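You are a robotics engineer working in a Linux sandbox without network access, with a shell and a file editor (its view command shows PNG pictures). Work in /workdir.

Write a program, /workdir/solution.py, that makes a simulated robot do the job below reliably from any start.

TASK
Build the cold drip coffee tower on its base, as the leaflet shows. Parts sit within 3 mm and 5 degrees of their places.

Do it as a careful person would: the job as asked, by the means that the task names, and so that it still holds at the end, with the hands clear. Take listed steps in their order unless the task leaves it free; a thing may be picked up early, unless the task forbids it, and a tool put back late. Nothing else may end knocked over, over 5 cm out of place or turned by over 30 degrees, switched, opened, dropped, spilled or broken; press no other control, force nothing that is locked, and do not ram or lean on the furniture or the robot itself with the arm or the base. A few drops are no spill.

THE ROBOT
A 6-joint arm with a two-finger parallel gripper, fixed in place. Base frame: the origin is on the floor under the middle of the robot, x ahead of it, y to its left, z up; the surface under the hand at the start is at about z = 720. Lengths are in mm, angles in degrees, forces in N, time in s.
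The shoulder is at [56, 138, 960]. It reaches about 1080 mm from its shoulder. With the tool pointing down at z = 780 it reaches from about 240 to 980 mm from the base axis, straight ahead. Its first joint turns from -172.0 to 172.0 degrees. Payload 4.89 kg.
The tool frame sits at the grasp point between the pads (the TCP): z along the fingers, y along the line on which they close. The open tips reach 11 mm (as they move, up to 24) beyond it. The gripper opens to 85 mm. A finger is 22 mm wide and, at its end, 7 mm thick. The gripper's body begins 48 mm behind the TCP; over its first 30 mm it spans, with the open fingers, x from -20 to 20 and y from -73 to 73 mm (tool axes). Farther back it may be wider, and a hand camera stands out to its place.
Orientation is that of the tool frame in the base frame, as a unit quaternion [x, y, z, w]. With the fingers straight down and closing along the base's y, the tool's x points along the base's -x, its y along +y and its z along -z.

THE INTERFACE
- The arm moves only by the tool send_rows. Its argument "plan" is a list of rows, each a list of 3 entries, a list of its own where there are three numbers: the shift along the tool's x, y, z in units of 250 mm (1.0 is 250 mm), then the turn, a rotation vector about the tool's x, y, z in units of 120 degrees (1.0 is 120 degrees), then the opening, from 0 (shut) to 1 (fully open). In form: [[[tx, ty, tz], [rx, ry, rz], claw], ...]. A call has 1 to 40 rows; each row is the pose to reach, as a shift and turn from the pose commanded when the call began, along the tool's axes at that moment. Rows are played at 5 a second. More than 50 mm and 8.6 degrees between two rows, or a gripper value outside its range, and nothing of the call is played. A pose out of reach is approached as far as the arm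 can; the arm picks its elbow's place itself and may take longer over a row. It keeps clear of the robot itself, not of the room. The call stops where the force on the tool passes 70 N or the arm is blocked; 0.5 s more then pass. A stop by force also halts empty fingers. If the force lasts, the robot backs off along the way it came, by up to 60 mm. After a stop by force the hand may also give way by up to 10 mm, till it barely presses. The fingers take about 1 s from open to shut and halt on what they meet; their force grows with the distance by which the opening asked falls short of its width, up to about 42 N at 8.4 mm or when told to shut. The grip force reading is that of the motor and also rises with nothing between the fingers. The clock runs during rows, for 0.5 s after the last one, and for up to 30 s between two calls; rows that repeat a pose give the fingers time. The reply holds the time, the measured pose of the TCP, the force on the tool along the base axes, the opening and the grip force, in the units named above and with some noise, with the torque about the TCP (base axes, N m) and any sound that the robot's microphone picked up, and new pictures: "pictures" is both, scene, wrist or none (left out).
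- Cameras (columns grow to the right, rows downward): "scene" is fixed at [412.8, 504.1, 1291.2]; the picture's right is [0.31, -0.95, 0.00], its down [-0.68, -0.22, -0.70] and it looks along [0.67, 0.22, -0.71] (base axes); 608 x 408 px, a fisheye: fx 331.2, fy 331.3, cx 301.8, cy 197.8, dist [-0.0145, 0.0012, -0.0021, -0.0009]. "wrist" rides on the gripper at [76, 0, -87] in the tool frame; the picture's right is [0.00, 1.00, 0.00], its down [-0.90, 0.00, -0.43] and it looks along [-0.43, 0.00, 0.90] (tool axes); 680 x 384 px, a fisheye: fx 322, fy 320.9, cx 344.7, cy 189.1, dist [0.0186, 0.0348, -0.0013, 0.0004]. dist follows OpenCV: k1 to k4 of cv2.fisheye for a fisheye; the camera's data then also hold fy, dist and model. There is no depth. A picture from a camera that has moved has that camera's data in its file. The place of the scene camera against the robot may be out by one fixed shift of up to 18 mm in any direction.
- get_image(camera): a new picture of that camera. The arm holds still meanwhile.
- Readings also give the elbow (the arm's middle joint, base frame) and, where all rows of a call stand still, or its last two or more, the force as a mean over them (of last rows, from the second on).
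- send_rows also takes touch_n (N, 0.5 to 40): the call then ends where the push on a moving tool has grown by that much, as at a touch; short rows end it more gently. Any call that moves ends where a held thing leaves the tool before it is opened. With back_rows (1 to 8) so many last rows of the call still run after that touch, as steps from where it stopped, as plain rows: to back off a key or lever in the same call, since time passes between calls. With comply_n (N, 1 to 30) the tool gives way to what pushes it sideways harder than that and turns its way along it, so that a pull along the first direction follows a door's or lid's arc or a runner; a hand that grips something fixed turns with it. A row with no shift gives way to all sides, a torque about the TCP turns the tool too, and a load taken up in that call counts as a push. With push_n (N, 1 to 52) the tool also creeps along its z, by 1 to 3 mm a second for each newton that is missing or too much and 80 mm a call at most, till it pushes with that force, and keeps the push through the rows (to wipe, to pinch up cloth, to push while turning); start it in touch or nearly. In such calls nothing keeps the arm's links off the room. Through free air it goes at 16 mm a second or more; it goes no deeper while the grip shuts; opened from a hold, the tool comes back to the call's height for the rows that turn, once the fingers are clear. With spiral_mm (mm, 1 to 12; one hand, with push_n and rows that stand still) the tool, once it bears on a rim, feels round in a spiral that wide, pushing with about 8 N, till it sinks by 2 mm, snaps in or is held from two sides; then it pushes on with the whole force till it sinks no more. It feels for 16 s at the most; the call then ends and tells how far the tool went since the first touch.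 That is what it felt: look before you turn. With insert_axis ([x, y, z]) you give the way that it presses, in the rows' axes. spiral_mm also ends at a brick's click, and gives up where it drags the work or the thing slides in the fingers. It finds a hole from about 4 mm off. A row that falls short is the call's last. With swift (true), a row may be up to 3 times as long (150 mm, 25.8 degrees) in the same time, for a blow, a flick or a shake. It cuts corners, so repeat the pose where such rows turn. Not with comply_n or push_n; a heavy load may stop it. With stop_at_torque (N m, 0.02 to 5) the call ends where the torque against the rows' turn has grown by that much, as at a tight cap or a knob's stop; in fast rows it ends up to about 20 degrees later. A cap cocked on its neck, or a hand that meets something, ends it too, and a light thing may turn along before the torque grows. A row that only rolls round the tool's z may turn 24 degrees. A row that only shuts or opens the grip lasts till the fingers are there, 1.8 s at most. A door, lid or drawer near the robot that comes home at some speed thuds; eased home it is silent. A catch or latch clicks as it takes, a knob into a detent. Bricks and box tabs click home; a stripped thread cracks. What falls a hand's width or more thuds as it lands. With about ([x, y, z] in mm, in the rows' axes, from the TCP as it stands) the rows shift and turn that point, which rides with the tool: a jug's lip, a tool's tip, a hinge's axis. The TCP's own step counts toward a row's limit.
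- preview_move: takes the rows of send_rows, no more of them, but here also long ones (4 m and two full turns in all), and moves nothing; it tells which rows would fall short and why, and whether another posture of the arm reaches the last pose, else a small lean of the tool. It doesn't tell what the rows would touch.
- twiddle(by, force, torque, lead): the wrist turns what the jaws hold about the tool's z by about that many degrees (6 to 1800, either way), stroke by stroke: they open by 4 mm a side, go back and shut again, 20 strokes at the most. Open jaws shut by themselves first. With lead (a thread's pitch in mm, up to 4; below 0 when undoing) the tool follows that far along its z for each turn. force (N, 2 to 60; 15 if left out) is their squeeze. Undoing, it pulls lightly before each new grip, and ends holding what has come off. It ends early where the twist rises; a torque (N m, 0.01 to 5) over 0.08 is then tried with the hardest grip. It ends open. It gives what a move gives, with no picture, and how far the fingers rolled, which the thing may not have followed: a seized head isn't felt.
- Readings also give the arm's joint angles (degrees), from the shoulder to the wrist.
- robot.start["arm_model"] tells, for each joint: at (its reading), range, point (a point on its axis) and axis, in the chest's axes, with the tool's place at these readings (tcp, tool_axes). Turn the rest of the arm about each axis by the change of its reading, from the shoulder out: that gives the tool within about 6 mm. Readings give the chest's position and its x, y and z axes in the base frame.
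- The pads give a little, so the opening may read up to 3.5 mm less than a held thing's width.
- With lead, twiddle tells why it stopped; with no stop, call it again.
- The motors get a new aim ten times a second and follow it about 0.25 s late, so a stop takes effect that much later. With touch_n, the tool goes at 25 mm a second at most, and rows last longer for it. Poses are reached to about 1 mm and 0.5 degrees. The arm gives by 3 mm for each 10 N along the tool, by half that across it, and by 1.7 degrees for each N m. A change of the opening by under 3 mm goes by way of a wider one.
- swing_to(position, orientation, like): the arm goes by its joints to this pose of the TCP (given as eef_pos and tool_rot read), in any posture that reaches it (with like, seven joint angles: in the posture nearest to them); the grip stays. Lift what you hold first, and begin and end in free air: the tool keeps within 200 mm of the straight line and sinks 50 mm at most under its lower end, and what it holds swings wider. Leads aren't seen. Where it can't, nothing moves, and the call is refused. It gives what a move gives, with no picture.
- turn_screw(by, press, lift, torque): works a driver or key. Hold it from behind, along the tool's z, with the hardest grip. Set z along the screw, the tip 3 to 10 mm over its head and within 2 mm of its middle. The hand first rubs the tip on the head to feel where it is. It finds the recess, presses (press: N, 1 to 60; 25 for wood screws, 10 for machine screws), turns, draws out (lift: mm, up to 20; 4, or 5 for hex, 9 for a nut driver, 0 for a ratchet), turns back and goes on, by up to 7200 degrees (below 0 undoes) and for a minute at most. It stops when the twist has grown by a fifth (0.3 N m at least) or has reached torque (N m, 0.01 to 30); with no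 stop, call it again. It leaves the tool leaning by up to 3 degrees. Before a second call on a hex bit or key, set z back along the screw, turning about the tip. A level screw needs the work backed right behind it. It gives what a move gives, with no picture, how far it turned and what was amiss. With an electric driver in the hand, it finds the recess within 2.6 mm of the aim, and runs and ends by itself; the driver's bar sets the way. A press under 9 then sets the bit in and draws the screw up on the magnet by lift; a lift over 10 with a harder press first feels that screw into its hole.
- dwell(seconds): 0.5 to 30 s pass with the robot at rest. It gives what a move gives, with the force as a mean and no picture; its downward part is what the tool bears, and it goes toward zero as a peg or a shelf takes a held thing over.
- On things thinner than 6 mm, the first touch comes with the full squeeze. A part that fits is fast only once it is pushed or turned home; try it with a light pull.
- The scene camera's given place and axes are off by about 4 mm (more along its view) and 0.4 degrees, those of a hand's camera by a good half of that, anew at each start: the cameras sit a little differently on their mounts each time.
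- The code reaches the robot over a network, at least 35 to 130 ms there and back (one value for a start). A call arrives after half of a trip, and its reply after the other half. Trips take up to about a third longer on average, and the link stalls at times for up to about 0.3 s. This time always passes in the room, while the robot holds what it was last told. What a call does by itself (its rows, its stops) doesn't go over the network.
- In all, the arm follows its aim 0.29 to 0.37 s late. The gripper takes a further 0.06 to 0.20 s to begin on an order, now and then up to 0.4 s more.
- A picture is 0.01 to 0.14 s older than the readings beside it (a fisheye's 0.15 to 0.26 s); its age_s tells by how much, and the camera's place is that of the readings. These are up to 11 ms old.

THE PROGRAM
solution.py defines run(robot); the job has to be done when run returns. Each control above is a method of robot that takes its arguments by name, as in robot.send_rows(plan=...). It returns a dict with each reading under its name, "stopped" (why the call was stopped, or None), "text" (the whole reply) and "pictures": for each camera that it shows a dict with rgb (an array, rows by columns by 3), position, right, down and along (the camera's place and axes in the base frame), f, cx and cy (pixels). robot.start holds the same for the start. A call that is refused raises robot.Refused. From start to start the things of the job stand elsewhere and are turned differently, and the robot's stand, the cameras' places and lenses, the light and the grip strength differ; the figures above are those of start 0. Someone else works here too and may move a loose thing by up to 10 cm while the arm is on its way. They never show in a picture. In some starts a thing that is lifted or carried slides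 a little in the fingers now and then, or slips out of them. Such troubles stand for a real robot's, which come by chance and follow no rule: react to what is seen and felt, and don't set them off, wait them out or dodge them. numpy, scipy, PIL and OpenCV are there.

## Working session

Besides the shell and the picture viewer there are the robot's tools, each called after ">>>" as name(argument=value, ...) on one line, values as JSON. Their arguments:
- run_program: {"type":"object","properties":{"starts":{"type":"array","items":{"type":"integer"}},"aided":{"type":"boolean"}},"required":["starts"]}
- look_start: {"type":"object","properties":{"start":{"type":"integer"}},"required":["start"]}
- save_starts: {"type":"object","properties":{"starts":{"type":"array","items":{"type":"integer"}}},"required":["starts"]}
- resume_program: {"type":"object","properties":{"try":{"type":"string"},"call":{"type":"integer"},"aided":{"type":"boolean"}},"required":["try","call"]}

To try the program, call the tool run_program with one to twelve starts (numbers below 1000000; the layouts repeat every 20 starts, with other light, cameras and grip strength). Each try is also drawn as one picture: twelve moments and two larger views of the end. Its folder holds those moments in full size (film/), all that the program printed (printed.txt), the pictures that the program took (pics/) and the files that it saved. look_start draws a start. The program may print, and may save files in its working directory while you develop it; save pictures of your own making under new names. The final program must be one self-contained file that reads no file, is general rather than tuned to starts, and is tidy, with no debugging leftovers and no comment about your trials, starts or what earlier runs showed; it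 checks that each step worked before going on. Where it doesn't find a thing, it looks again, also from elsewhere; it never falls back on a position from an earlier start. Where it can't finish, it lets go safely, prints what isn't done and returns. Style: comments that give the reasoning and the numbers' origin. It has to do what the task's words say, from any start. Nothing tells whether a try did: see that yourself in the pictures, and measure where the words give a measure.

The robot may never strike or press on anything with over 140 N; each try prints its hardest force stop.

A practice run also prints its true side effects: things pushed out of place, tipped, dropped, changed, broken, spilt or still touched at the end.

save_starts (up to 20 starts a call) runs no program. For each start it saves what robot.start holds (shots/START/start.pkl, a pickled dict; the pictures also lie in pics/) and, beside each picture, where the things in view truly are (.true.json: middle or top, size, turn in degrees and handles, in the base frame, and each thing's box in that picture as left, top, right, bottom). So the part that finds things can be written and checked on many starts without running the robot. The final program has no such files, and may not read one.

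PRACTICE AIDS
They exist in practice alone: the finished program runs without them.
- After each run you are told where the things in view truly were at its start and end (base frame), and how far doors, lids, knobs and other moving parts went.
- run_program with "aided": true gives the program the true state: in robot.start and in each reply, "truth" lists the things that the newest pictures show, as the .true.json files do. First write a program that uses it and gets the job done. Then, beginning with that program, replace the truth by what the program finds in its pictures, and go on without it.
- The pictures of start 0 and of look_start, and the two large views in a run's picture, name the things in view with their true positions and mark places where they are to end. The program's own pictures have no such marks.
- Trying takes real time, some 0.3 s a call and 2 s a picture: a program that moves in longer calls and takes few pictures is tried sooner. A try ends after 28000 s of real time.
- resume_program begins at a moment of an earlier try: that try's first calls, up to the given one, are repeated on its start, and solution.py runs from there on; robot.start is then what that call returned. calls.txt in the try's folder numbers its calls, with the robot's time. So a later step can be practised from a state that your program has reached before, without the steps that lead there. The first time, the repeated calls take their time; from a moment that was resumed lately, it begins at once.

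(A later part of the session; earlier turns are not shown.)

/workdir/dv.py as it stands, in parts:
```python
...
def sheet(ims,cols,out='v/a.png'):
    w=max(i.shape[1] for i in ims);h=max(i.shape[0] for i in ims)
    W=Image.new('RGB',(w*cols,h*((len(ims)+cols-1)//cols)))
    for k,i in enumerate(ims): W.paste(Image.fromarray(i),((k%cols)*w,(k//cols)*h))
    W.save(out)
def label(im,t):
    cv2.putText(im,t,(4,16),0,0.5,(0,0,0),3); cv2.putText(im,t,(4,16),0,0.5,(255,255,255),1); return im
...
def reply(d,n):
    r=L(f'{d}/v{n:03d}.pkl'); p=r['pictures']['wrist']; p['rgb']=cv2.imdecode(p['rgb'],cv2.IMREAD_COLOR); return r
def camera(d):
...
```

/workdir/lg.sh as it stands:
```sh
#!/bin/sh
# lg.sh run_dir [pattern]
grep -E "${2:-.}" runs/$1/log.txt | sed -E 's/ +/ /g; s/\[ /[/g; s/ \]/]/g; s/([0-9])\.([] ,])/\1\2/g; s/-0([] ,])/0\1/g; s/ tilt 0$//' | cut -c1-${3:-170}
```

```bash
cd /workdir && ./lg.sh 016_start76 . 200 | awk '/STEP 11/{f=1} f' | grep -v PRINT | head -24 | cut -c1-210; ./lg.sh 016_start78 . 200 | awk '/STEP 12/{f=1} f' | grep -v PRINT | head -16;  ./lg.sh 016_start81 . 200 | awk '/STEP 10/{f=1} f' | grep -v PRINT | sed -n 6,22p; python3 - <<'E'
from dv import *
ims=[]
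for d,ns in (('76',(114,115)),('78',(133,134)),('81',(111,112))):
    for n in ns: ims.append(label(reply('runs/016_start'+d,n)['pictures']['wrist']['rgb'].copy(),f'{d} {n}'))
sheet(ims,2)
E
```

```text
[433 v111] STEP 11 dark post t 864.20
[433 v111] take dark post [554.4 460.5 730] yaw,pitch [34.5 0] open 33 room 24.29
[436 v112] fit dark post 1 0.78 moved [-0.2 0.6 0] [0 0 0] ERR [0.3 0 0.5]
[438 v113] fit dark post 1 0.74 moved [-0.3 -0.2 0] [0 0 0] ERR [0 -0.2 0.5]
[438 v113] fit dark post 2 0.81 moved [0.1 0 0] [0 0 0] ERR [0 -0.1 0.5]
[441 v113] grip 16.80 37.10 miss [-1.1 -0.6 0.1] F [1.0, -0.7, -0.9]
[443 v113] INJECT dark post [552.8 462.1 930.9] 31.90
[443 v113] SETBACK dark post it slipped out of the fingers
[450 v115] guesses None [(0.28, [515.0, 427.0, 753.0]), (0.26, [368.0, 549.0, 776.0]), (0.25, [524.0, 353.0, 742.0])] TRUE [541.0, 474.0, 786.0] tilt 20 yaw -57.0
[472 v121] MISS 3.10
[474 v122] guesses 0 [(0.27, [504.0, 422.0, 739.0]), (0.22, [530.0, 489.0, 786.0]), (0.17, [535.0, 398.0, 738.0])] TRUE [541.0, 474.0, 786.0] tilt 20 yaw -57.0
[480 v124] spot dark post 0.21 [473.7 381.5 732.1] tilt 80.59 ERR [20.4 45.7 -44.6]
[486 v126] spot dark post 0.23 [565.2 496.3 720] tilt 0.00 ERR [24.2 22.3 -9.5] tilt 20
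[508 v133] guesses -12 [(0.38, [359.0, 663.0, 750.0]), (0.38, [234.0, 785.0, 743.0]), (0.3, [363.0, 658.0, 749.0])] TRUE [541.0, 474.0, 786.0] tilt 20 yaw -57.0
[514 v135] spot dark post 0.34 [400.4 626.8 729.3] tilt 78.33 ERR [-181.1 190.5 -45.3] tilt 20
[520 v137] spot dark post 0.27 [209.9 818.7 729.4] tilt 77.35 ERR [-294.4 303.6 -44.2] tilt 20
[527 v139] spot dark post 0.16 [1021.2 277.5 751.6] tilt 91.63 ERR [215.7 18.7 -146]
[549 v146] guesses 12 [(0.31, [358.0, 666.0, 735.0]), (0.31, [407.0, 716.0, 733.0]), (0.3, [405.0, 713.0, 745.0])] TRUE [541.0, 474.0, 786.0] tilt 20 yaw -57.0
[555 v148] spot dark post 0.36 [445.8 674.7 731.1] tilt 78.43 ERR [-135.9 238.3 -43.6] tilt 20
[555 v148] take dark post [445.8 674.7 731.1] yaw,pitch [137.3 45] open 33 room 29.11
[558 v149] spot dark post 0.34 [444.2 672.3 731] tilt 75.89 ERR [-136 236.6 -41.2] tilt 20
[558 v149] SETBACK dark post it is not where it was
[565 v151] guesses None [(0.34, [405.0, 711.0, 742.0]), (0.31, [402.0, 715.0, 741.0]), (0.3, [403.0, 713.0, 744.0])] TRUE [541.0, 474.0, 786.0] tilt 20 yaw -57.0
[571 v153] spot dark post 0.33 [446.5 674 731.8] tilt 78.74 ERR [-135 237.7 -43.2] tilt 20
[524 v130] STEP 12 dark post t 1189.80
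[524 v130] take dark post [444.7 407.7 730] yaw,pitch [33.6 0] open 33 room 20.50
[527 v131] fit dark post 1 0.74 moved [-0.3 0.7 0] [0 0 0] ERR [0.4 0.4 0.5]
[529 v132] fit dark post 1 0.75 moved [0.2 -0.1 0] [0 0 0] ERR [0.6 0.3 0.5]
[529 v132] fit dark post 2 0.79 moved [-0.1 0.1 0] [0 0 0] ERR [0.5 0.3 0.5]
[532 v132] grip 17.00 29.00 miss [0.1 0.4 -0.5] F [-0.2, 0.3, -0.7]
[534 v132] put 20.25 [0 0]
[537 v132] INJECT dark post [599.5 196.9 1102.1] 31.60
[537 v132] SETBACK dark post it slipped out of the fingers
[544 v134] guesses None [(0.29, [461.0, 369.0, 739.0]), (0.26, [595.0, 178.0, 751.0]), (0.24, [774.0, 221.0, 747.0])] TRUE [740.0, 254.0, 729.0] tilt 90 yaw 46.0
[567 v141] guesses 0 [(0.29, [789.0, 596.0, 776.0]), (0.28, [783.0, 589.0, 786.0]), (0.24, [359.0, 568.0, 776.0])] TRUE [740.0, 254.0, 729.0] tilt 90 yaw 46.0
[573 v143] spot dark post 0.16 [788.8 605.4 749] tilt 92.76 ERR [91.3 314.2 17.3] tilt 90
[579 v145] spot dark post 0.16 [350.5 545.7 720] tilt 0.00 ERR [-271.5 233.7 -118.5]
[601 v152] guesses -12 [(0.31, [964.0, -8.0, 746.0]), (0.3, [252.0, 627.0, 752.0]), (0.28, [250.0, 622.0, 733.0])] TRUE [740.0, 254.0, 729.0] tilt 90 yaw 46.0
[607 v154] spot dark post 0.30 [966.5 53.2 752.3] tilt 96.67 ERR [220.4 -256.5 16.7] tilt 90
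[613 v156] spot dark post 0.34 [294.2 591.4 729.6] tilt 78.13 ERR [-368.5 316.8 -153.8]
[431 v110] grip 16.80 23.30 miss [0.4 -0.6 -0.3] F [-0.5, -0.1, 0.7]
[432 v110] put 19.33 [30 0]
[435 v110] INJECT dark post [473.6 440.7 993.9] 30.90
[435 v110] SETBACK dark post it slipped out of the fingers
[442 v112] guesses None [(0.34, [509.0, 472.0, 740.0]), (0.32, [509.0, 474.0, 735.0]), (0.31, [666.0, 361.0, 753.0])] TRUE [523.0, 482.0, 729.0] tilt 90 yaw -51.0
[448 v114] spot dark post 0.28 [473.7 449.2 725.2] tilt 82.92 ERR [-4.2 0.5 3.1] tilt 90
[454 v116] spot dark post 0.26 [641.5 350.7 730] tilt 0.00 ERR [36.5 76.7 -108.5]
[475 v123] guesses 0 [(0.48, [522.0, 483.0, 731.0]), (0.41, [522.0, 483.0, 737.0]), (0.36, [515.0, 471.0, 736.0])] TRUE [523.0, 482.0, 729.0] tilt 90 yaw -51.0
[496 v130] guesses -12 [(0.53, [524.0, 481.0, 737.0]), (0.41, [514.0, 473.0, 734.0]), (0.3, [513.0, 474.0, 728.0])] TRUE [523.0, 482.0, 729.0] tilt 90 yaw -51.0
[502 v132] spot dark post 0.38 [219 590.8 747.5] tilt 101.49 ERR [-132.8 296.1 -49.8]
[502 v132] take dark post [219 590.8 747.5] yaw,pitch [131.7 45] open 33 room 22.83
[505 v133] spot dark post 0.25 [218.8 585.2 735.3] tilt 94.38 ERR [-129.7 294.5 -55]
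[505 v133] SETBACK dark post it is not where it was
[512 v135] guesses None [(0.33, [183.0, 628.0, 742.0]), (0.33, [229.0, 678.0, 742.0]), (0.32, [50.0, 788.0, 742.0])] TRUE [523.0, 482.0, 729.0] tilt 90 yaw -51.0
[518 v137] spot dark post 0.25 [218.6 590.8 749.5] tilt 102.18 ERR [-133.2 296 -48.4]
[524 v139] spot dark post 0.32 [270.3 639.5 733.4] tilt 79.01 ERR [-293.8 194.7 15.1] tilt 90
[530 v141] spot dark post 0.29 [23.3 815 720] tilt 0.00 ERR [-291.7 479 -9.5]
```

View /workdir/v/a.png

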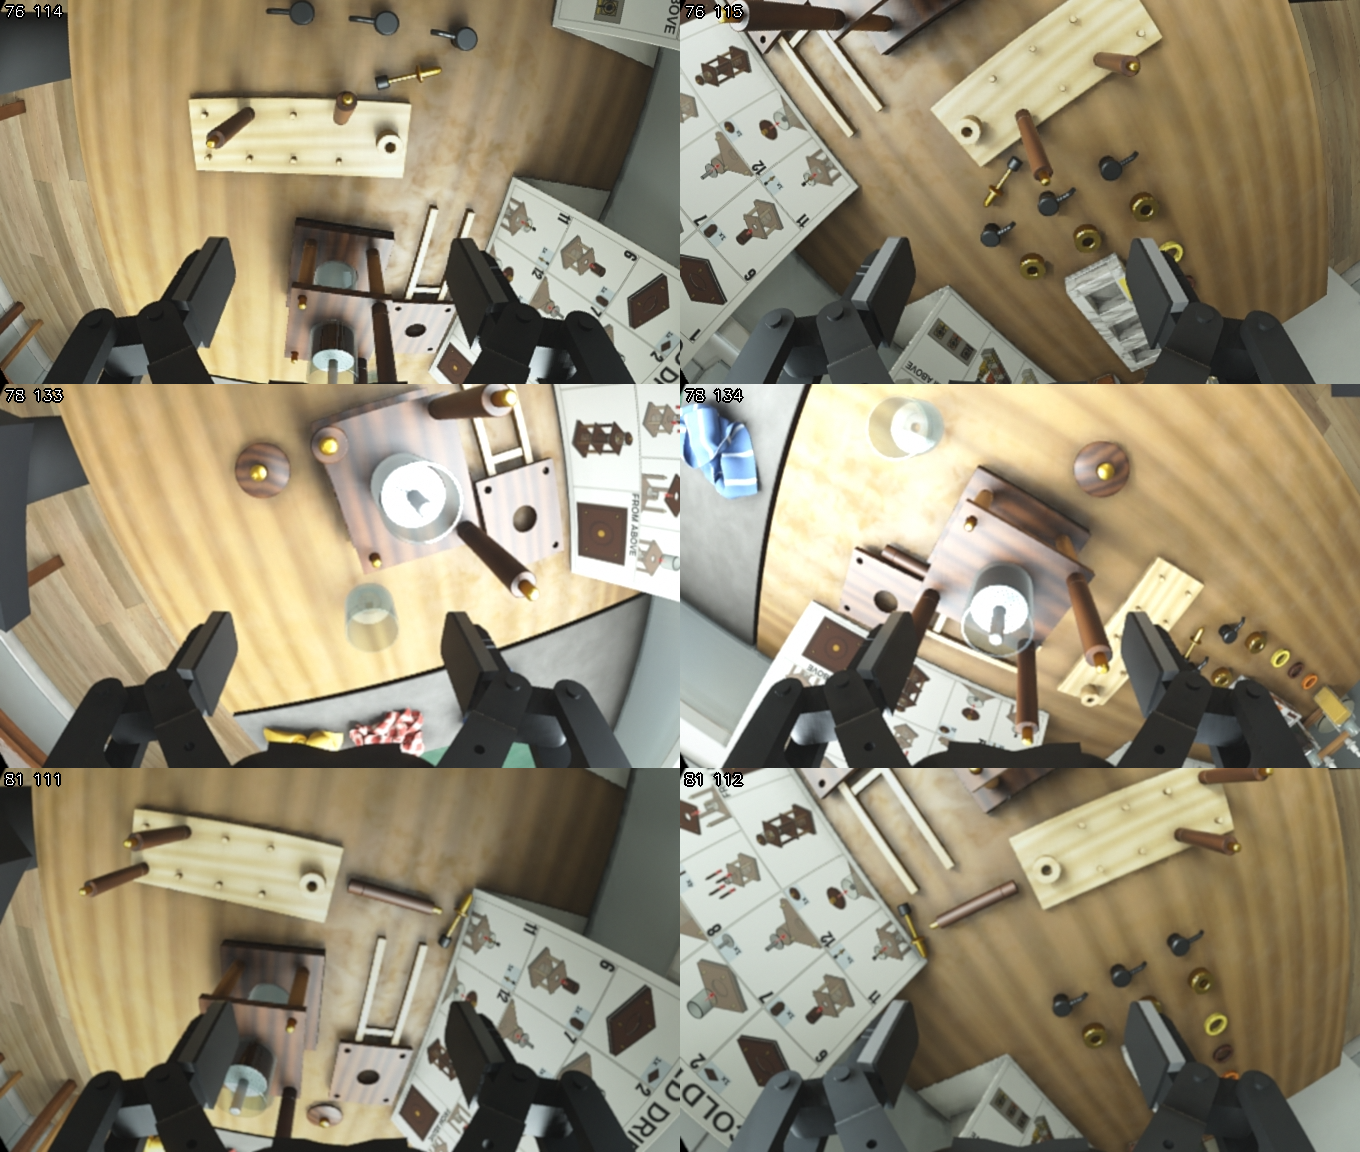

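```bash
cd /workdir && ls && wc -l src/*.py && cat build.sh inject.sh lg.sh && cat src/a_head.py src/b_parts.py
```

```text
__pycache__
ba.py
build.sh
det.py
dimfit.py
dims.py
dv.py
ed.py
fake.py
fake2.py
fakev.py
geo.py
inj.py
inject.sh
lg.sh
lib.py
lib0.py
m2.py
maps.py
meas.py
mont.py
o0.txt
o1.txt
pics
resume.py
runs
shots
sol_old.py
solution.py
src
src_v1
src_v2
src_v3
start0
stats.py
t1.py
t10.py
t11.py
t12.py
t13.py
t14.py
t15.py
t16.py
t17.py
t18.py
t19.py
t2.py
t20.py
t21.py
t22.py
t23.py
t24.py
t25.py
t26.py
t27.py
t28.py
t29.py
t3.py
t30.py
t31.py
t4.py
t5.py
t6.py
t7.py
t8.py
t9.py
tr.py
v
   78 src/a_head.py
  174 src/b_parts.py
  363 src/c_vision.py
  183 src/d_arm.py
  809 src/e_task.py
  128 src/z_dev.py
 1735 total
#!/bin/sh
# dev: with logging; final: DEV lines stripped
cd /workdir
cat src/[a-y]_*.py | grep -v '# DEV$' > lib.py
if [ "$1" = final ]; then cp lib.py solution.py; else cat src/[a-z]_*.py > solution.py; fi
python3 -m py_compile solution.py
#!/bin/sh
./build.sh; sed -i "s/^#INJECT/INJECT = $1/" solution.py; python3 -m py_compile solution.py
#!/bin/sh
# lg.sh run_dir [pattern]
grep -E "${2:-.}" runs/$1/log.txt | sed -E 's/ +/ /g; s/\[ /[/g; s/ \]/]/g; s/([0-9])\.([] ,])/\1\2/g; s/-0([] ,])/0\1/g; s/ tilt 0$//' | cut -c1-${3:-170}
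"""Build the cold drip tower, in the leaflet's order, with the wrist camera and touch.

Lengths are in mm and angles in degrees. A pose is a 4x4 matrix in the base frame.
A part's own frame has its origin in the middle of its foot and z up its axis.
"""
from collections import namedtuple
from contextlib import suppress
from itertools import dropwhile, islice, product

import cv2
import numpy as np
from scipy.fft import fft2, ifft2
from scipy.spatial.transform import Rotation

UP = np.array([0.0, 0.0, 1.0])


# ---------------------------------------------------------------- poses

def turn(axis, degrees):
    """Rotation matrix about 'x', 'y' or 'z'."""
    return Rotation.from_euler(axis, degrees, degrees=True).as_matrix()


def spin(vector):
    """Rotation matrix of a rotation vector."""
    return Rotation.from_rotvec(vector, degrees=True).as_matrix()


def rotvec(matrix):
    return Rotation.from_matrix(matrix[:3, :3]).as_rotvec(degrees=True)


def pose(position=(0, 0, 0), rotation=np.eye(3)):
    matrix = np.eye(4)
    matrix[:3, :3], matrix[:3, 3] = rotation, position
    return matrix


def inverse(matrix):
    return pose(-matrix[:3, :3].T @ matrix[:3, 3], matrix[:3, :3].T)


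def apply(matrix, points):
    return np.asarray(points, float) @ matrix[:3, :3].T + matrix[:3, 3]


def shifted(matrix, shift):
    """The same pose, moved along the base's axes."""
    return pose(matrix[:3, 3] + shift, matrix[:3, :3])


def unit(vector):
    return vector / (np.linalg.norm(vector, axis=-1, keepdims=True) + 1e-9)


def heading(vector):
    return np.degrees(np.arctan2(vector[1], vector[0]))


def angle_between(a, b):
    return np.degrees(np.arccos(np.clip(unit(a) @ unit(b), -1, 1)))


def wrap(degrees, period=360):
    return (degrees + period / 2) % period - period / 2


def apart(a, b):
    """Distance between two poses, seen from above."""
    return np.linalg.norm(a[:2, 3] - b[:2, 3])


def down(yaw, pitch=0):
    """Tool axes with the fingers down. The camera looks toward yaw; a pitch below 0
    leans the fingers that way too."""
    return turn('z', yaw) @ np.diag([-1.0, 1.0, -1.0]) @ turn('y', pitch)



# ---------------------------------------------------------------- shapes

def black(red, blue):
    return (red < 1.5 * blue + 5) & (red < 150)  # even in the shade, wood is twice as red as blue


def brassy(red, blue):
    return red > 1.5 * blue + 10


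class Shape:
    """A thing as the camera and the hand meet it: its edges, and the solids that it fills."""

    def __init__(self, name, clear=False, marks=()):
        self.name, self.clear = name, clear  # clear: of glass, so it hides nothing behind it
        self.marks = marks  # colours at heights on its axis, where the outline alone would mislead
        self.points, self.tangents = np.zeros((0, 3)), np.zeros((0, 3))
        self.walls = []
        self.solids = np.zeros((0, 7))  # x, y, half length, half width, radius, bottom, top

    def trace(self, points, tangents):
        self.points = np.vstack([self.points, points])
        self.tangents = np.vstack([self.tangents, tangents])
        return self

    def line(self, start, end, count):
        way = np.subtract(end, start)
        return self.trace(start + way * np.linspace(0.06, 0.94, count)[:, None], np.tile(unit(way), (count, 1)))

    def ring(self, radius, z, x=0, y=0):
        count = int(8 + 1.5 * radius)
        a = np.arange(count) * 2 * np.pi / count
        return self.trace(np.c_[x + radius * np.cos(a), y + radius * np.sin(a), np.full(count, z)],
                          np.c_[-np.sin(a), np.cos(a), np.zeros(count)])

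    def fill(self, bottom, top, radius=0, half=(0, 0), x=0, y=0):
        self.solids = np.vstack([self.solids, (x, y, *half, radius, bottom, top)])
        return self

    def rod(self, radius, bottom, top, x=0, y=0):
        """An upright cylinder; the sides of its outline depend on where it is seen from."""
        self.walls.append((x, y, radius, bottom, top))
        return self.fill(bottom, top, radius, x=x, y=y)

    def pin(self, bottom, top, x=0, y=0):
        """A brass pin with a small chamfer."""
        return self.rod(3.9, bottom, top - 1.5, x, y).ring(2.9, top, x, y).fill(top - 1.5, top, 2.9, x=x, y=y)

    def board(self, half, bottom, top):
        corners = np.array([(half[0] * a, half[1] * b, top) for a, b in ((1, 1), (-1, 1), (-1, -1), (1, -1))])
        for start, end in zip(corners, np.roll(corners, -1, 0)):
            self.line(start, end, 16)
        return self.fill(bottom, top, half=half)

    def edges(self, eye):
        """Points on the edges that show from the eye, and their tangents (all in the own frame)."""
        points, tangents = [self.points], [self.tangents]
        for x, y, radius, bottom, top in self.walls:
            towards = eye[:2] - (x, y)
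            if np.hypot(*towards) > radius + 0.15 * abs(eye[2] - top):  # else seen end on
                z = np.linspace(bottom, top, int(4 + (top - bottom) / 6))[1:-1]
                for side in (1, -1):
                    a = np.arctan2(*towards[::-1]) + side * np.arccos(radius / np.hypot(*towards))
                    points.append(np.c_[np.tile((x + radius * np.cos(a), y + radius * np.sin(a)), (len(z), 1)), z])
                    tangents.append(np.tile(UP, (len(z), 1)))
        points, tangents = np.vstack(points), np.vstack(tangents)
        showing = ~self.hides(eye, points, -0.3)
        if self.clear and angle_between(eye - self.middle(), UP) < 60:
            showing |= points[:, 2] >= self.solids[0, 5]  # from above, all of its body shows through
        return points[showing], tangents[showing]

    def girth(self):
        """How far the thing reaches out from its axis."""
        return np.hypot(*self.points[:, :2].T).max()

    def height(self):
        return self.solids[:, 6].max()

    def middle(self):
        return self.height() / 2 * UP

    def hull(self):
        """Points round the top and the bottom of each solid."""
        a = np.arange(12) * np.pi / 6
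        spokes = np.c_[np.cos(a), np.sin(a)]
        return np.array([(*((x, y) + radius * s + np.clip(2 * s, -1, 1) * (hx, hy)), z)
                         for x, y, hx, hy, radius, *levels in self.solids for z in levels for s in spokes])

    def beside(self, flat):
        """Signed distance from each solid's footprint; flat is points x solids x 2."""
        d = np.abs(flat - self.solids[:, :2]) - self.solids[:, 2:4]
        return np.linalg.norm(np.maximum(d, 0), axis=-1) + np.minimum(d.max(-1), 0) - self.solids[:, 4]

    def distance(self, points):
        """Signed distance of points (own frame) from the nearest solid."""
        flat = self.beside(points[:, None, :2])
        tall = np.maximum(self.solids[:, 5] - points[:, 2:], points[:, 2:] - self.solids[:, 6])
        outside = np.hypot(np.maximum(flat, 0), np.maximum(tall, 0))
        return (outside + np.minimum(np.maximum(flat, tall), 0)).min(1)

    def hides(self, eye, points, grow):
        """Which sight lines pass through the solids, these grown by so many mm."""
        start, way = points[:, None], (eye - points)[:, None] + 1e-9
        levels = [(self.solids[:, k] + g - start[..., 2]) / way[..., 2] for k, g in ((5, -grow), (6, grow))]
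        first, last = np.clip(np.minimum(*levels), 0, 1), np.clip(np.maximum(*levels), 0, 1)
        nearest = ((self.solids[:, :2] - start[..., :2]) * way[..., :2]).sum(-1) / (way[..., :2] ** 2).sum(-1)
        gap = np.min([self.beside(start[..., :2] + way[..., :2] * t[..., None])
                      for t in (first, np.clip(nearest, first, last), last)], 0)
        return ((gap < grow) & (last > first)).any(1)


class Thing:
    """A shape and where it is believed to be."""

    def __init__(self, shape, place):
        self.shape, self.pose = shape, place

    def middle(self):
        return apply(self.pose, self.shape.middle())

    def hull(self):
        return apply(self.pose, self.shape.hull())

    def distance(self, points):
        return self.shape.distance(apply(inverse(self.pose), points))

    def hides(self, eye, points):
        local = inverse(self.pose)
        return self.shape.hides(apply(local, eye), apply(local, points), 1.5)


# The kit's sizes, measured in close wrist pictures and by touch.
CORNERS = [(50, 40), (-50, 40), (-50, -40), (50, -40)]  # pins of the base, holes of a deck
BASE_TOP, RECESS_FLOOR, RACK_TOP, RAIL_TOP = 21, 14, 10, 12
RACK_SLOTS = [(x, y) for y in (-105.5, -53.5, -1.5, 50.5) for x in (-26, 26)]
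RACK_SOCKET = (0, 104.5)

BASE = Shape('base').board((73.8, 63.85), 0, BASE_TOP).fill(0, 19, half=(75, 65)).ring(29.7, BASE_TOP - 0.3)
DECK = Shape('deck').board((62.5, 52.5), 0, 10).ring(17.4, 10)
for corner in CORNERS:
    BASE.pin(BASE_TOP, 35, *corner)
    DECK.ring(4.65, 10, *corner)
GLASS = (Shape('catch glass', clear=True).rod(28.5, 0, 66)
         .ring(28.4, 65.6).ring(25.9, 66).ring(25.6, 5.3).ring(28.2, 0.3))
CORK = Shape('cork ring').rod(29.3, 7, 14.7).fill(0, 7, 25).ring(29.3, 14.7).ring(11, 14.7).ring(29.4, 7)
CHAMBER = (Shape('coffee chamber', clear=True).rod(26, 14, 76).rod(16.4, 0, 13.9).ring(16.2, 0.2)
           .ring(26.1, 75.5).ring(23.35, 76).ring(22.65, 49.2).ring(26, 15))
SPREADER = Shape('drip spreader').fill(0, 3, 21.8).rod(4.8, 3, 39.2).ring(21.8, 3).ring(4.2, 39.2).ring(4.75, 3)
RESERVOIR = (Shape('reservoir', clear=True).rod(31, 12.5, 74).rod(16.4, 0, 12.4).ring(16.2, 0.2)
             .ring(30.8, 74).ring(28.3, 74).ring(28, 17).ring(30.85, 13.7).ring(5.55, 17))
LID = (Shape('lid').fill(0, 6.2, 27.3).fill(6.2, 10.1, 32).rod(9, 10.1, 26.5)
       .ring(32, 6.2).ring(32, 10.1).ring(8.6, 26.5))
VALVE = (Shape('valve', marks=((black, 68), (brassy, 18)))
         .rod(4.7, 8, 25).rod(9.8, 25, 27.5).rod(2.25, 27.5, 61).rod(7.3, 61, 74)
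         .fill(0, 8, 2).ring(9.75, 25).ring(9.6, 27.5).ring(7, 61).ring(7.1, 74))
PALE_POST = Shape('pale post').rod(8.3, 0, 88).ring(8.3, 0).ring(8.3, 88).pin(88, 112)
DARK_POST = Shape('dark post').rod(8.3, 0, 100).ring(8.3, 0).ring(8.3, 100).pin(100, 113)
SOCKET = Shape('valve socket').rod(13.5, RACK_TOP, 33).ring(13.5, 33).ring(5.8, 33)
RACK = Shape('rack').board((45, 127), 0, RACK_TOP)
FULL_RACK = Shape('rack of posts').board((45, 127), 0, RACK_TOP).ring(13.5, 33, *RACK_SOCKET).ring(5.8, 33, *RACK_SOCKET)
for slot in RACK_SLOTS:  # pale and dark posts alike, to find the rack by
    FULL_RACK.rod(8.3, RACK_TOP, 104, *slot).ring(8.3, RACK_TOP, *slot).pin(110, 122, *slot).ring(3.9, 120, *slot)
    RACK.fill(RACK_TOP, 24, 4, x=slot[0], y=slot[1])
RAILS = Shape('rails').fill(0, RAIL_TOP, half=(135, 4), y=25).fill(0, RAIL_TOP, half=(135, 4), y=-25)
# Our leaflet, the next kit's to its left, and the window sill in the gap; z runs up the sheets.
LEAFLETS = (Shape('leaflets', clear=True).fill(0, 320, half=(210, 40), y=40)
            .fill(0, 320, half=(215, 40), x=-615, y=40).fill(0, 320, half=(100, 10), x=-305, y=80)
            .line((-210, 0, 1), (210, 0, 1), 14).line((-210, 0, 0), (-210, 0, 280), 11).line((210, 0, 0), (210, 0, 280), 11))
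PUMP = (Shape('pump head', marks=((black, 24),))  # of the next kit, which stands beside the rack
        .rod(12.5, 0, 25).ring(12.5, 24).fill(0, 25, half=(13, 3), x=25)
        .line((13, 3, 21), (35, 3, 21), 8).line((13, -3, 21), (35, -3, 21), 8))
TOWER = Shape('tower').fill(0, 232, half=(62.5, 52.5)).fill(232, 290, 31)  # as it will stand
```

```bash
cd /workdir && cat src/c_vision.py
```

```text
# ---------------------------------------------------------------- the wrist camera

def tip_reach(width):
    """How far the fingertips stand beyond the TCP (measured by touching the table)."""
    return np.interp(width, [0, 10, 25, 40, 55, 70, 85], [23.8, 24.2, 23.8, 22.5, 19.8, 16.1, 11.1])


def reading_pose(reply):
    return pose(reply['eef_pos'], Rotation.from_quat(reply['tool_rot']).as_matrix())


def picture_pose(picture):
    axes = np.array([picture['right'], picture['down'], picture['along']], float).T
    return pose(picture['position'], Rotation.from_matrix(axes).as_matrix())


class Camera:
    """The wrist camera's lens, and its mount on the tool: as given, and as calibrated."""

    def __init__(self, start):
        picture = start['pictures']['wrist']
        self.focal = np.array([picture['f'], picture['fy']])
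        self.centre = np.array([picture['cx'], picture['cy']])
        self.dist, self.size = picture['dist'], picture['rgb'].shape[:2]
        self.given = inverse(reading_pose(start)) @ picture_pose(picture)
        self.correct(np.zeros(6))

    def correct(self, error):
        self.error, self.masks = np.array(error), {}
        self.mount = pose(self.given[:3, 3] + error[:3], spin(error[3:]) @ self.given[:3, :3])

    def project(self, points, eye):
        """Pixels of points for the camera at the pose eye (OpenCV's fisheye model)."""
        q = (points - eye[:3, 3]) @ eye[:3, :3]
        side = np.hypot(q[..., 0], q[..., 1]) + 1e-9
        theta = np.minimum(np.arctan2(side, q[..., 2]), 1.4)  # far outside the picture already
        bent = theta * (1 + theta ** 2 * np.polyval(self.dist[::-1], theta ** 2))
        return q[..., :2] * (bent / side)[..., None] * self.focal + self.centre

    def blank(self, mask, corners, eye):
        """Zero a mask where a convex solid with these corners shows, and 3 pixels round it."""
        between = (corners[:, None] + corners[None]).reshape(-1, 3) / 2  # the lens bends edges
        hull = cv2.convexHull(np.round(self.project(between, eye)).astype(np.int32))
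        cv2.fillConvexPoly(mask, hull, 0)
        cv2.polylines(mask, [hull], True, 0, 7)

    def mask(self, width):
        """1 where the picture shows the room, 0 at its border, dark corners and the fingers."""
        width = round(width)
        if width not in self.masks:
            mask = np.zeros(self.size, np.float32)
            cv2.circle(mask, tuple(self.centre.astype(int).tolist()), int(1.12 * self.focal[0]), 1, -1)
            mask[:5] = mask[-5:] = mask[:, :5] = mask[:, -5:] = 0
            tip, pad = tip_reach(width), width / 2
            finger = [(11, pad, tip - 2), (11, pad + 7, tip - 2), (11, pad + 12, tip - 11),
                      (11, pad + 12, tip - 45), (11, pad, tip - 45)]
            knuckle = [(14, pad, tip - 39), (14, pad + 33, tip - 43), (18, 5, -68), (18, 76, -68)]
            for side, section in product((1, -1), (finger, knuckle)):
                self.blank(mask, np.array([(x * s, y * side, z) for x, y, z in section for s in (1, -1)]), self.mount)
            self.masks[width] = mask
        return self.masks[width]


class Sight:
    """What the camera can see from a pose of the tool, past the fingers and the known things."""

    def __init__(self, camera, tool, width, things):
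        self.camera, self.tool, self.free = camera, tool, camera.mask(width)
        self.screen(things)

    def screen(self, things):
        """Take these things, where they now are, for what hides the rest."""
        self.screens = {thing: Thing(thing.shape, thing.pose) for thing in things}

    @property
    def eye(self):
        return self.tool @ self.camera.mount

    def project(self, points):
        return self.camera.project(points, self.eye)

    def sees(self, points, apart_from=()):
        if len(points) == 0:
            return np.zeros(0, bool)
        free = sample(self.free, self.project(points)[None])[0] > 0.99
        for thing, screen in self.screens.items():
            if thing not in apart_from and free.any():
                free[free] = ~screen.hides(self.eye[:3, 3], points[free])
        return free

    def edges(self, shape, place, apart_from=()):
        """Edge points (own frame) of a shape at this place that should show, and the edges'
        normals in the picture."""
        points, tangents = shape.edges(apply(inverse(place), self.eye[:3, 3]))
        showing = self.sees(apply(place, points), apart_from)
        points, tangents = points[showing], tangents[showing]
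        along = unit(self.project(apply(place, points + 0.1 * tangents)) - self.project(apply(place, points)))
        return points, along[:, ::-1] * (1, -1)


class View(Sight):
    """A picture that was taken."""

    def __init__(self, camera, reply, things=()):
        picture = reply['pictures']['wrist']
        # The picture's axes carry one digit more than the tool's quaternion.
        tool = pose(reply['eef_pos'], picture_pose(picture)[:3, :3] @ camera.given[:3, :3].T)
        super().__init__(camera, tool, reply['width'], [t for t in things if not t.shape.clear])
        self.image = cv2.GaussianBlur(picture['rgb'].astype(np.float32), (0, 0), 0.7)
        directions = edge_directions(self.image, EDGE)
        self.directions = np.dstack([directions.real, directions.imag]).astype(np.float32)

    def keep_news(self, earlier, things, table):
        """Ignore these things, and all that an earlier view from about here showed just so."""
        points = self.eye[:3, 3] * (1, 1, 0) + [(250, 0, table), (-125, 215, table), (-125, -215, table)]
        warp = cv2.getAffineTransform(*(view.project(points).astype(np.float32) for view in (earlier, self)))
        old, slack = cv2.warpAffine(earlier.image, warp, self.camera.size[::-1]), np.ones((5, 5))
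        old *= np.median((self.image + 1) / (old + 1), (0, 1))  # the exposure follows the scene
        changed = np.maximum(self.image - cv2.dilate(old, slack), cv2.erode(old, slack) - self.image).max(2) > 6 * EDGE
        self.free = self.free * cv2.dilate(changed.astype(np.float32), np.ones((21, 21)))
        for thing in things:
            for corners in np.split(thing.hull(), len(thing.shape.solids)):
                self.camera.blank(self.free, corners, self.eye)


def sample(layer, pixels):
    pixels = pixels.astype(np.float32)
    return cv2.remap(layer, pixels[..., 0], pixels[..., 1], cv2.INTER_LINEAR)


# ---------------------------------------------------------------- finding shapes

EDGE = 2.5  # grey levels per pixel that count as half an edge; grain and wood stay below it


def edge_directions(image, half_edge):
    """Each pixel's edge as strength * exp(2i * direction); the strength saturates at 1."""
    gx, gy = (cv2.Sobel(image, -1, a, 1 - a, scale=1 / 8) for a in (1, 0))
    xx, yy, xy = (gx * gx).mean(2), (gy * gy).mean(2), (gx * gy).mean(2)
    return (xx - yy + 2j * xy) / (xx + yy + half_edge ** 2)


class Chart:
    """The edges of several views, drawn on level planes over a window (x0, y0, x1, y1).
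    Edges that truly lie at a plane's height fall on each other there; all others scatter."""

    def __init__(self, views, window, step, rim):
        self.views, self.window, self.step, self.spectra = views, window, step, {}
        sizes = [cv2.getOptimalDFTSize(int((window[k + 2] - window[k] + 2 * rim) / step)) for k in (0, 1)]
        self.xs, self.ys = (window[k] - rim + step * np.arange(sizes[k]) for k in (0, 1))

    def drawn(self, z):
        """For each view: its picture on the plane, the cells' weights, and its pixels per cell."""
        # The mapping is smooth, so every fourth cell is projected and the rest filled in.
        coarse = np.stack(np.meshgrid(self.xs[::4], self.ys[::4], z), -1)[:, :, 0]
        cells = np.meshgrid(*(np.arange(len(v), dtype=np.float32) / 4 for v in (self.xs, self.ys)))
        for view in self.views:
            distance = np.linalg.norm(coarse - view.eye[:3, 3], axis=-1, keepdims=True)
            layers = np.dstack([view.project(coarse), view.camera.focal[0] / distance]).astype(np.float32)
            layers = cv2.remap(layers, *cells, cv2.INTER_LINEAR, borderMode=cv2.BORDER_REPLICATE)
            pixels, per_mm = layers[..., :2], layers[..., 2]
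            weight = cv2.erode(sample(view.free, pixels), np.ones((3, 3))) * np.minimum(per_mm, 1) ** 2
            yield sample(view.image, pixels), weight, per_mm * self.step

    def blend(self, z, feature):
        """The views' weighted mean of a feature; one distant view alone is weak evidence."""
        total, seen = 0, 0.4
        for image, weight, scale in self.drawn(z):
            total, seen = total + weight * feature(image, scale), seen + weight
        return total / seen

    def spectrum(self, z):
        if z not in self.spectra:
            self.spectra[z] = fft2(self.blend(z, lambda image, scale: edge_directions(image, EDGE * np.minimum(scale, 1.5))))
        return self.spectra[z]

    def matches(self, shape, rest, yaws, count):
        """The best places, 25 mm apart or more, for a shape that rests in the pose `rest`
        but for a level shift and a turn by one of the yaws."""
        points, tangents = shape.edges(apply(inverse(rest), rest[:3, 3] + 5000 * UP))
        points, tangents = apply(rest, points), tangents @ rest[:3, :3].T
        level = np.abs(tangents[:, 2]) < 0.7
        points, tangents = points[level], tangents[level]
        heights = np.round(points[:, 2] / 3) * 3  # near heights share a plane
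        marks = [(apply(rest, z * UP), colour) for colour, z in shape.marks]
        marks = [(at, self.blend(at[2], lambda image, _: colour(image[..., 0], image[..., 2]))) for at, colour in marks]
        size = len(self.ys), len(self.xs)
        best, best_yaw = np.full(size, -1, np.float32), np.zeros(size)
        for yaw in yaws:
            cells = (points @ turn('z', yaw).T)[:, :2] / self.step
            phase = -np.exp(2j * np.radians(heading(tangents.T) + yaw))
            total = 0
            for z in np.unique(heights):
                kernel, here = np.zeros(size, np.complex64), heights == z
                for corner in ((0, 0), (0, 1), (1, 0), (1, 1)):
                    cell = np.floor(cells[here]).astype(int) + corner
                    np.add.at(kernel, (cell[:, 1], cell[:, 0]), (1 - np.abs(cells[here] - cell)).prod(1) * phase[here])
                total = total + self.spectrum(z) * np.conj(fft2(kernel))
            score = ifft2(total).real
            for at, share in marks:
                score *= np.roll(share, -np.round((turn('z', yaw) @ at)[1::-1] / self.step).astype(int), (0, 1))
            best_yaw[score > best] = yaw
            best = np.maximum(best, score)
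        x, y = np.meshgrid(self.xs, self.ys)
        best[(x < self.window[0]) | (y < self.window[1]) | (x > self.window[2]) | (y > self.window[3])] = 0
        places = []
        while len(places) < count and best.max() > 0:
            k = np.unravel_index(best.argmax(), size)
            places.append(pose((x[k], y[k], 0), turn('z', best_yaw[k])) @ rest)
            best[np.hypot(x - x[k], y - y[k]) < 25] = 0
        return places


def nudged(place, change, frame):
    """A pose after a shift and a turn (six numbers) along and about the axes of a frame."""
    return frame @ pose(change[:3], spin(change[3:])) @ inverse(frame) @ place


def edge_pixels(view, pixels, normals, reach):
    """Follow each normal to the nearest clear edge within reach (pixels).
    Gives the offsets along the normals, and which of them found one."""
    steps = np.arange(-reach - 1, reach + 1.01, 0.25)
    profile = sample(view.image, pixels[:, None] + steps[:, None] * normals[:, None])
    slope = np.sqrt(((profile[:, 4:] - profile[:, :-4]) ** 2).mean(2))
    before, here, after, steps = slope[:, :-4], slope[:, 2:-2], slope[:, 4:], steps[4:-4]
    peak = (here >= slope[:, 1:-3]) & (here >= slope[:, 3:-1]) & (here > EDGE)
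    merit = peak * here / (here + 4 * EDGE) * np.exp(-0.5 * (steps / reach) ** 2)
    pick = np.arange(len(pixels)), merit.argmax(1)
    bend = np.minimum(before[pick] - 2 * here[pick] + after[pick], -1e-3)
    return steps[pick[1]] + 0.25 * np.clip((before[pick] - after[pick]) / bend, -1, 1), peak[pick]


def sightings(views, shape, place, reach, apart_from):
    """For each view: the edge points that were found, their pixels and normals."""
    found = []
    for view in views:
        points, normals = view.edges(shape, place, apart_from)
        if len(points):
            pixels = view.project(apply(place, points))
            offsets, clear = edge_pixels(view, pixels, normals, reach)
            found.append((view, points[clear], (pixels + offsets[:, None] * normals)[clear], normals[clear]))
    return found


def misfit(found, place):
    """How far, in pixels, the found edges lie from those of the shape at this place."""
    return np.concatenate([np.zeros(0)] + [((view.project(apply(place, points)) - pixels) * normals).sum(1)
                                           for view, points, pixels, normals in found])


def settle(misfits, x, reach, worth):
    """Gauss-Newton steps on x, which counts in units of its prior spread; outliers fade out.
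    Neighbouring points share their errors, so all weigh as `worth` points good to 0.3 pixels."""
    for _ in range(3):
        error = misfits(x)
        slopes = np.array([misfits(x + d) - error for d in 1e-3 * np.eye(len(x))]) / 1e-3
        weighted = slopes * worth / max(len(error), worth) / 0.3 ** 2 / (1 + (error / (0.3 * reach)) ** 2)
        x = x - np.linalg.solve(weighted @ slopes.T + np.eye(len(x)), weighted @ error + x)
    return x


def refine(views, shape, place, spread, frame=None, start=None, apart_from=()):
    """Pull a pose onto the edges, beginning at the change `start` (as in nudged). spread says
    how far the pose may be out, along and about the axes of the frame, by default its own."""
    frame = place if frame is None else frame
    free = np.flatnonzero(spread)
    scale = np.diag(spread)[free]

    def fitted(x):
        # Light and background shift an outline by some 0.2 mm in or out; that is no sign of depth.
        swell = 1 + x[-1] * 0.2 / shape.girth()
        return nudged(place, x[:-1] @ scale, frame) @ np.diag([swell, swell, 1, 1])

    x = np.append(np.zeros(len(free)) if start is None else start[free] / np.take(spread, free), 0)
    for reach in (3, 2, 1.5):
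        found = sightings(views, shape, nudged(place, x[:-1] @ scale, frame), reach, apart_from)
        x = settle(lambda x: misfit(found, fitted(x)), x, reach, 40)
    return nudged(place, x[:-1] @ scale, frame)


def agreement(views, shape, place, apart_from=(), moves=None, expected=0):
    """How well (at most 1) the pictures' edges follow the shape's at this place; with moves
    (base frame), after each of these instead, and with some slack for a coarse grid.
    If fewer points than expected show, the missing ones count as not found."""
    places = place[None] if moves is None else moves @ place
    total, count = np.zeros(len(places)), 0
    for view in views:
        points, normals = view.edges(shape, place, apart_from)
        if len(points):
            pixels = view.project(np.einsum('pij,nj->pni', places[:, :3, :3], points) + places[:, None, :3, 3])
            field = view.directions if moves is None else cv2.GaussianBlur(view.directions, (0, 0), 1.2)
            seen, wanted = sample(field, pixels), (normals[:, 0] + 1j * normals[:, 1]) ** 2
            total += seen[..., 0] @ wanted.real + seen[..., 1] @ wanted.imag
            count += len(points)
    total /= max(count, expected) + 10  # a few points in sight prove little
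    return total[0] if moves is None else total


def all_round(views, shape, place, apart_from=()):
    """The agreement on the worst of a shape's four sides. Any straight edge can pass for one
    side of a part that lies, so the mean over all sides says too little there."""
    total, count = np.zeros(4), np.zeros(4)
    for view in views:
        points, normals = view.edges(shape, place, apart_from)
        if len(points):
            pixels, normals = (flat @ (1, 1j) for flat in (view.project(apply(place, points)), normals))
            foot, middle = view.project(apply(place, [(0, 0, 0), shape.middle()])) @ (1, 1j)
            outward = normals * np.sign(((pixels - middle) * np.conj(normals)).real)
            side = np.round(np.angle(outward * np.conj(middle - foot), deg=True) / 90).astype(int) % 4
            seen = sample(view.directions, np.c_[pixels.real, pixels.imag][None])[0] @ (1, 1j)
            total += np.bincount(side, (seen * np.conj(normals ** 2)).real, 4)
            count += np.bincount(side, None, 4)
    return (total / (count + 2)).min()


def search(views, shape, place, grid, frame=None, apart_from=()):
    """The best change (as in nudged) on a grid, which maps some of the six to (from, to, step)."""
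    frame = place if frame is None else frame
    axes = [np.arange(grid[k][0], grid[k][1] + 1e-6, grid[k][2]) if k in grid else [0] for k in range(6)]
    changes = np.stack(np.meshgrid(*axes, indexing='ij'), -1).reshape(-1, 6)
    moves = np.tile(np.eye(4), (len(changes), 1, 1))
    moves[:, :3, :3], moves[:, :3, 3] = spin(changes[:, 3:]), changes[:, :3]
    return changes[agreement(views, shape, place, apart_from, frame @ moves @ inverse(frame)).argmax()]


def follow(views, thing, place, frame, small, large, grid):
    """Fit a thing that is most likely within the small spread of this place, but may have
    been shifted by the large one. Gives the agreement and the pose."""
    start = search(views, thing.shape, place, grid, frame, [thing])
    fits = [refine(views, thing.shape, place, small, frame, None, [thing]),
            refine(views, thing.shape, place, large, frame, start, [thing])]
    # A shift must not win merely by hiding the edges that fit worst.
    expected = sum(len(view.edges(thing.shape, fits[0], [thing])[0]) for view in views)
    kept, moved = (agreement(views, thing.shape, fit, [thing], None, expected) for fit in fits)
    note_follow(views, thing, place, frame, fits, kept, moved)  # DEV
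    return (moved, fits[1]) if moved > kept + 0.08 else (kept, fits[0])


def calibrate(camera, views, things):
    """Correct the camera's mount so that level things of known height agree in all the views."""
    def places(x):
        camera.correct(x[:6] * (3, 3, 4, 0.3, 0.3, 0.3))  # the mount's spread, as specified
        return [t.pose @ pose((5 * dx, 5 * dy, 0), turn('z', 3 * yaw))
                for t, (dx, dy, yaw) in zip(things, x[6:].reshape(-1, 3))]

    def alone(view, thing):
        grid = {0: (-15, 15, 1), 1: (-15, 15, 1), 2: (-6, 6, 3)}
        start = search([view], thing.shape, thing.pose, grid, None, [thing])
        place = refine([view], thing.shape, thing.pose, (5, 5, 4, 0, 0, 1), None, start, [thing])
        return sightings([view], thing.shape, place, 2, [thing])

    # At first two views may disagree by 12 mm, so each finds the edges by a fit of its own.
    x = np.zeros(6 + 3 * len(things))
    camera.correct(x[:6])
    found = [[entry for view in views for entry in alone(view, thing)] for thing in things]
    for reach in (40, 15, 6, 3, 2, 1.5):
        if reach <= 3:
            found = [sightings(views, t.shape, place, reach, [t]) for t, place in zip(things, places(x))]
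        x = settle(lambda x: np.concatenate([*map(misfit, found, places(x))]), x, reach, 400)
    for thing, place in zip(things, places(x)):
        thing.pose = place
```

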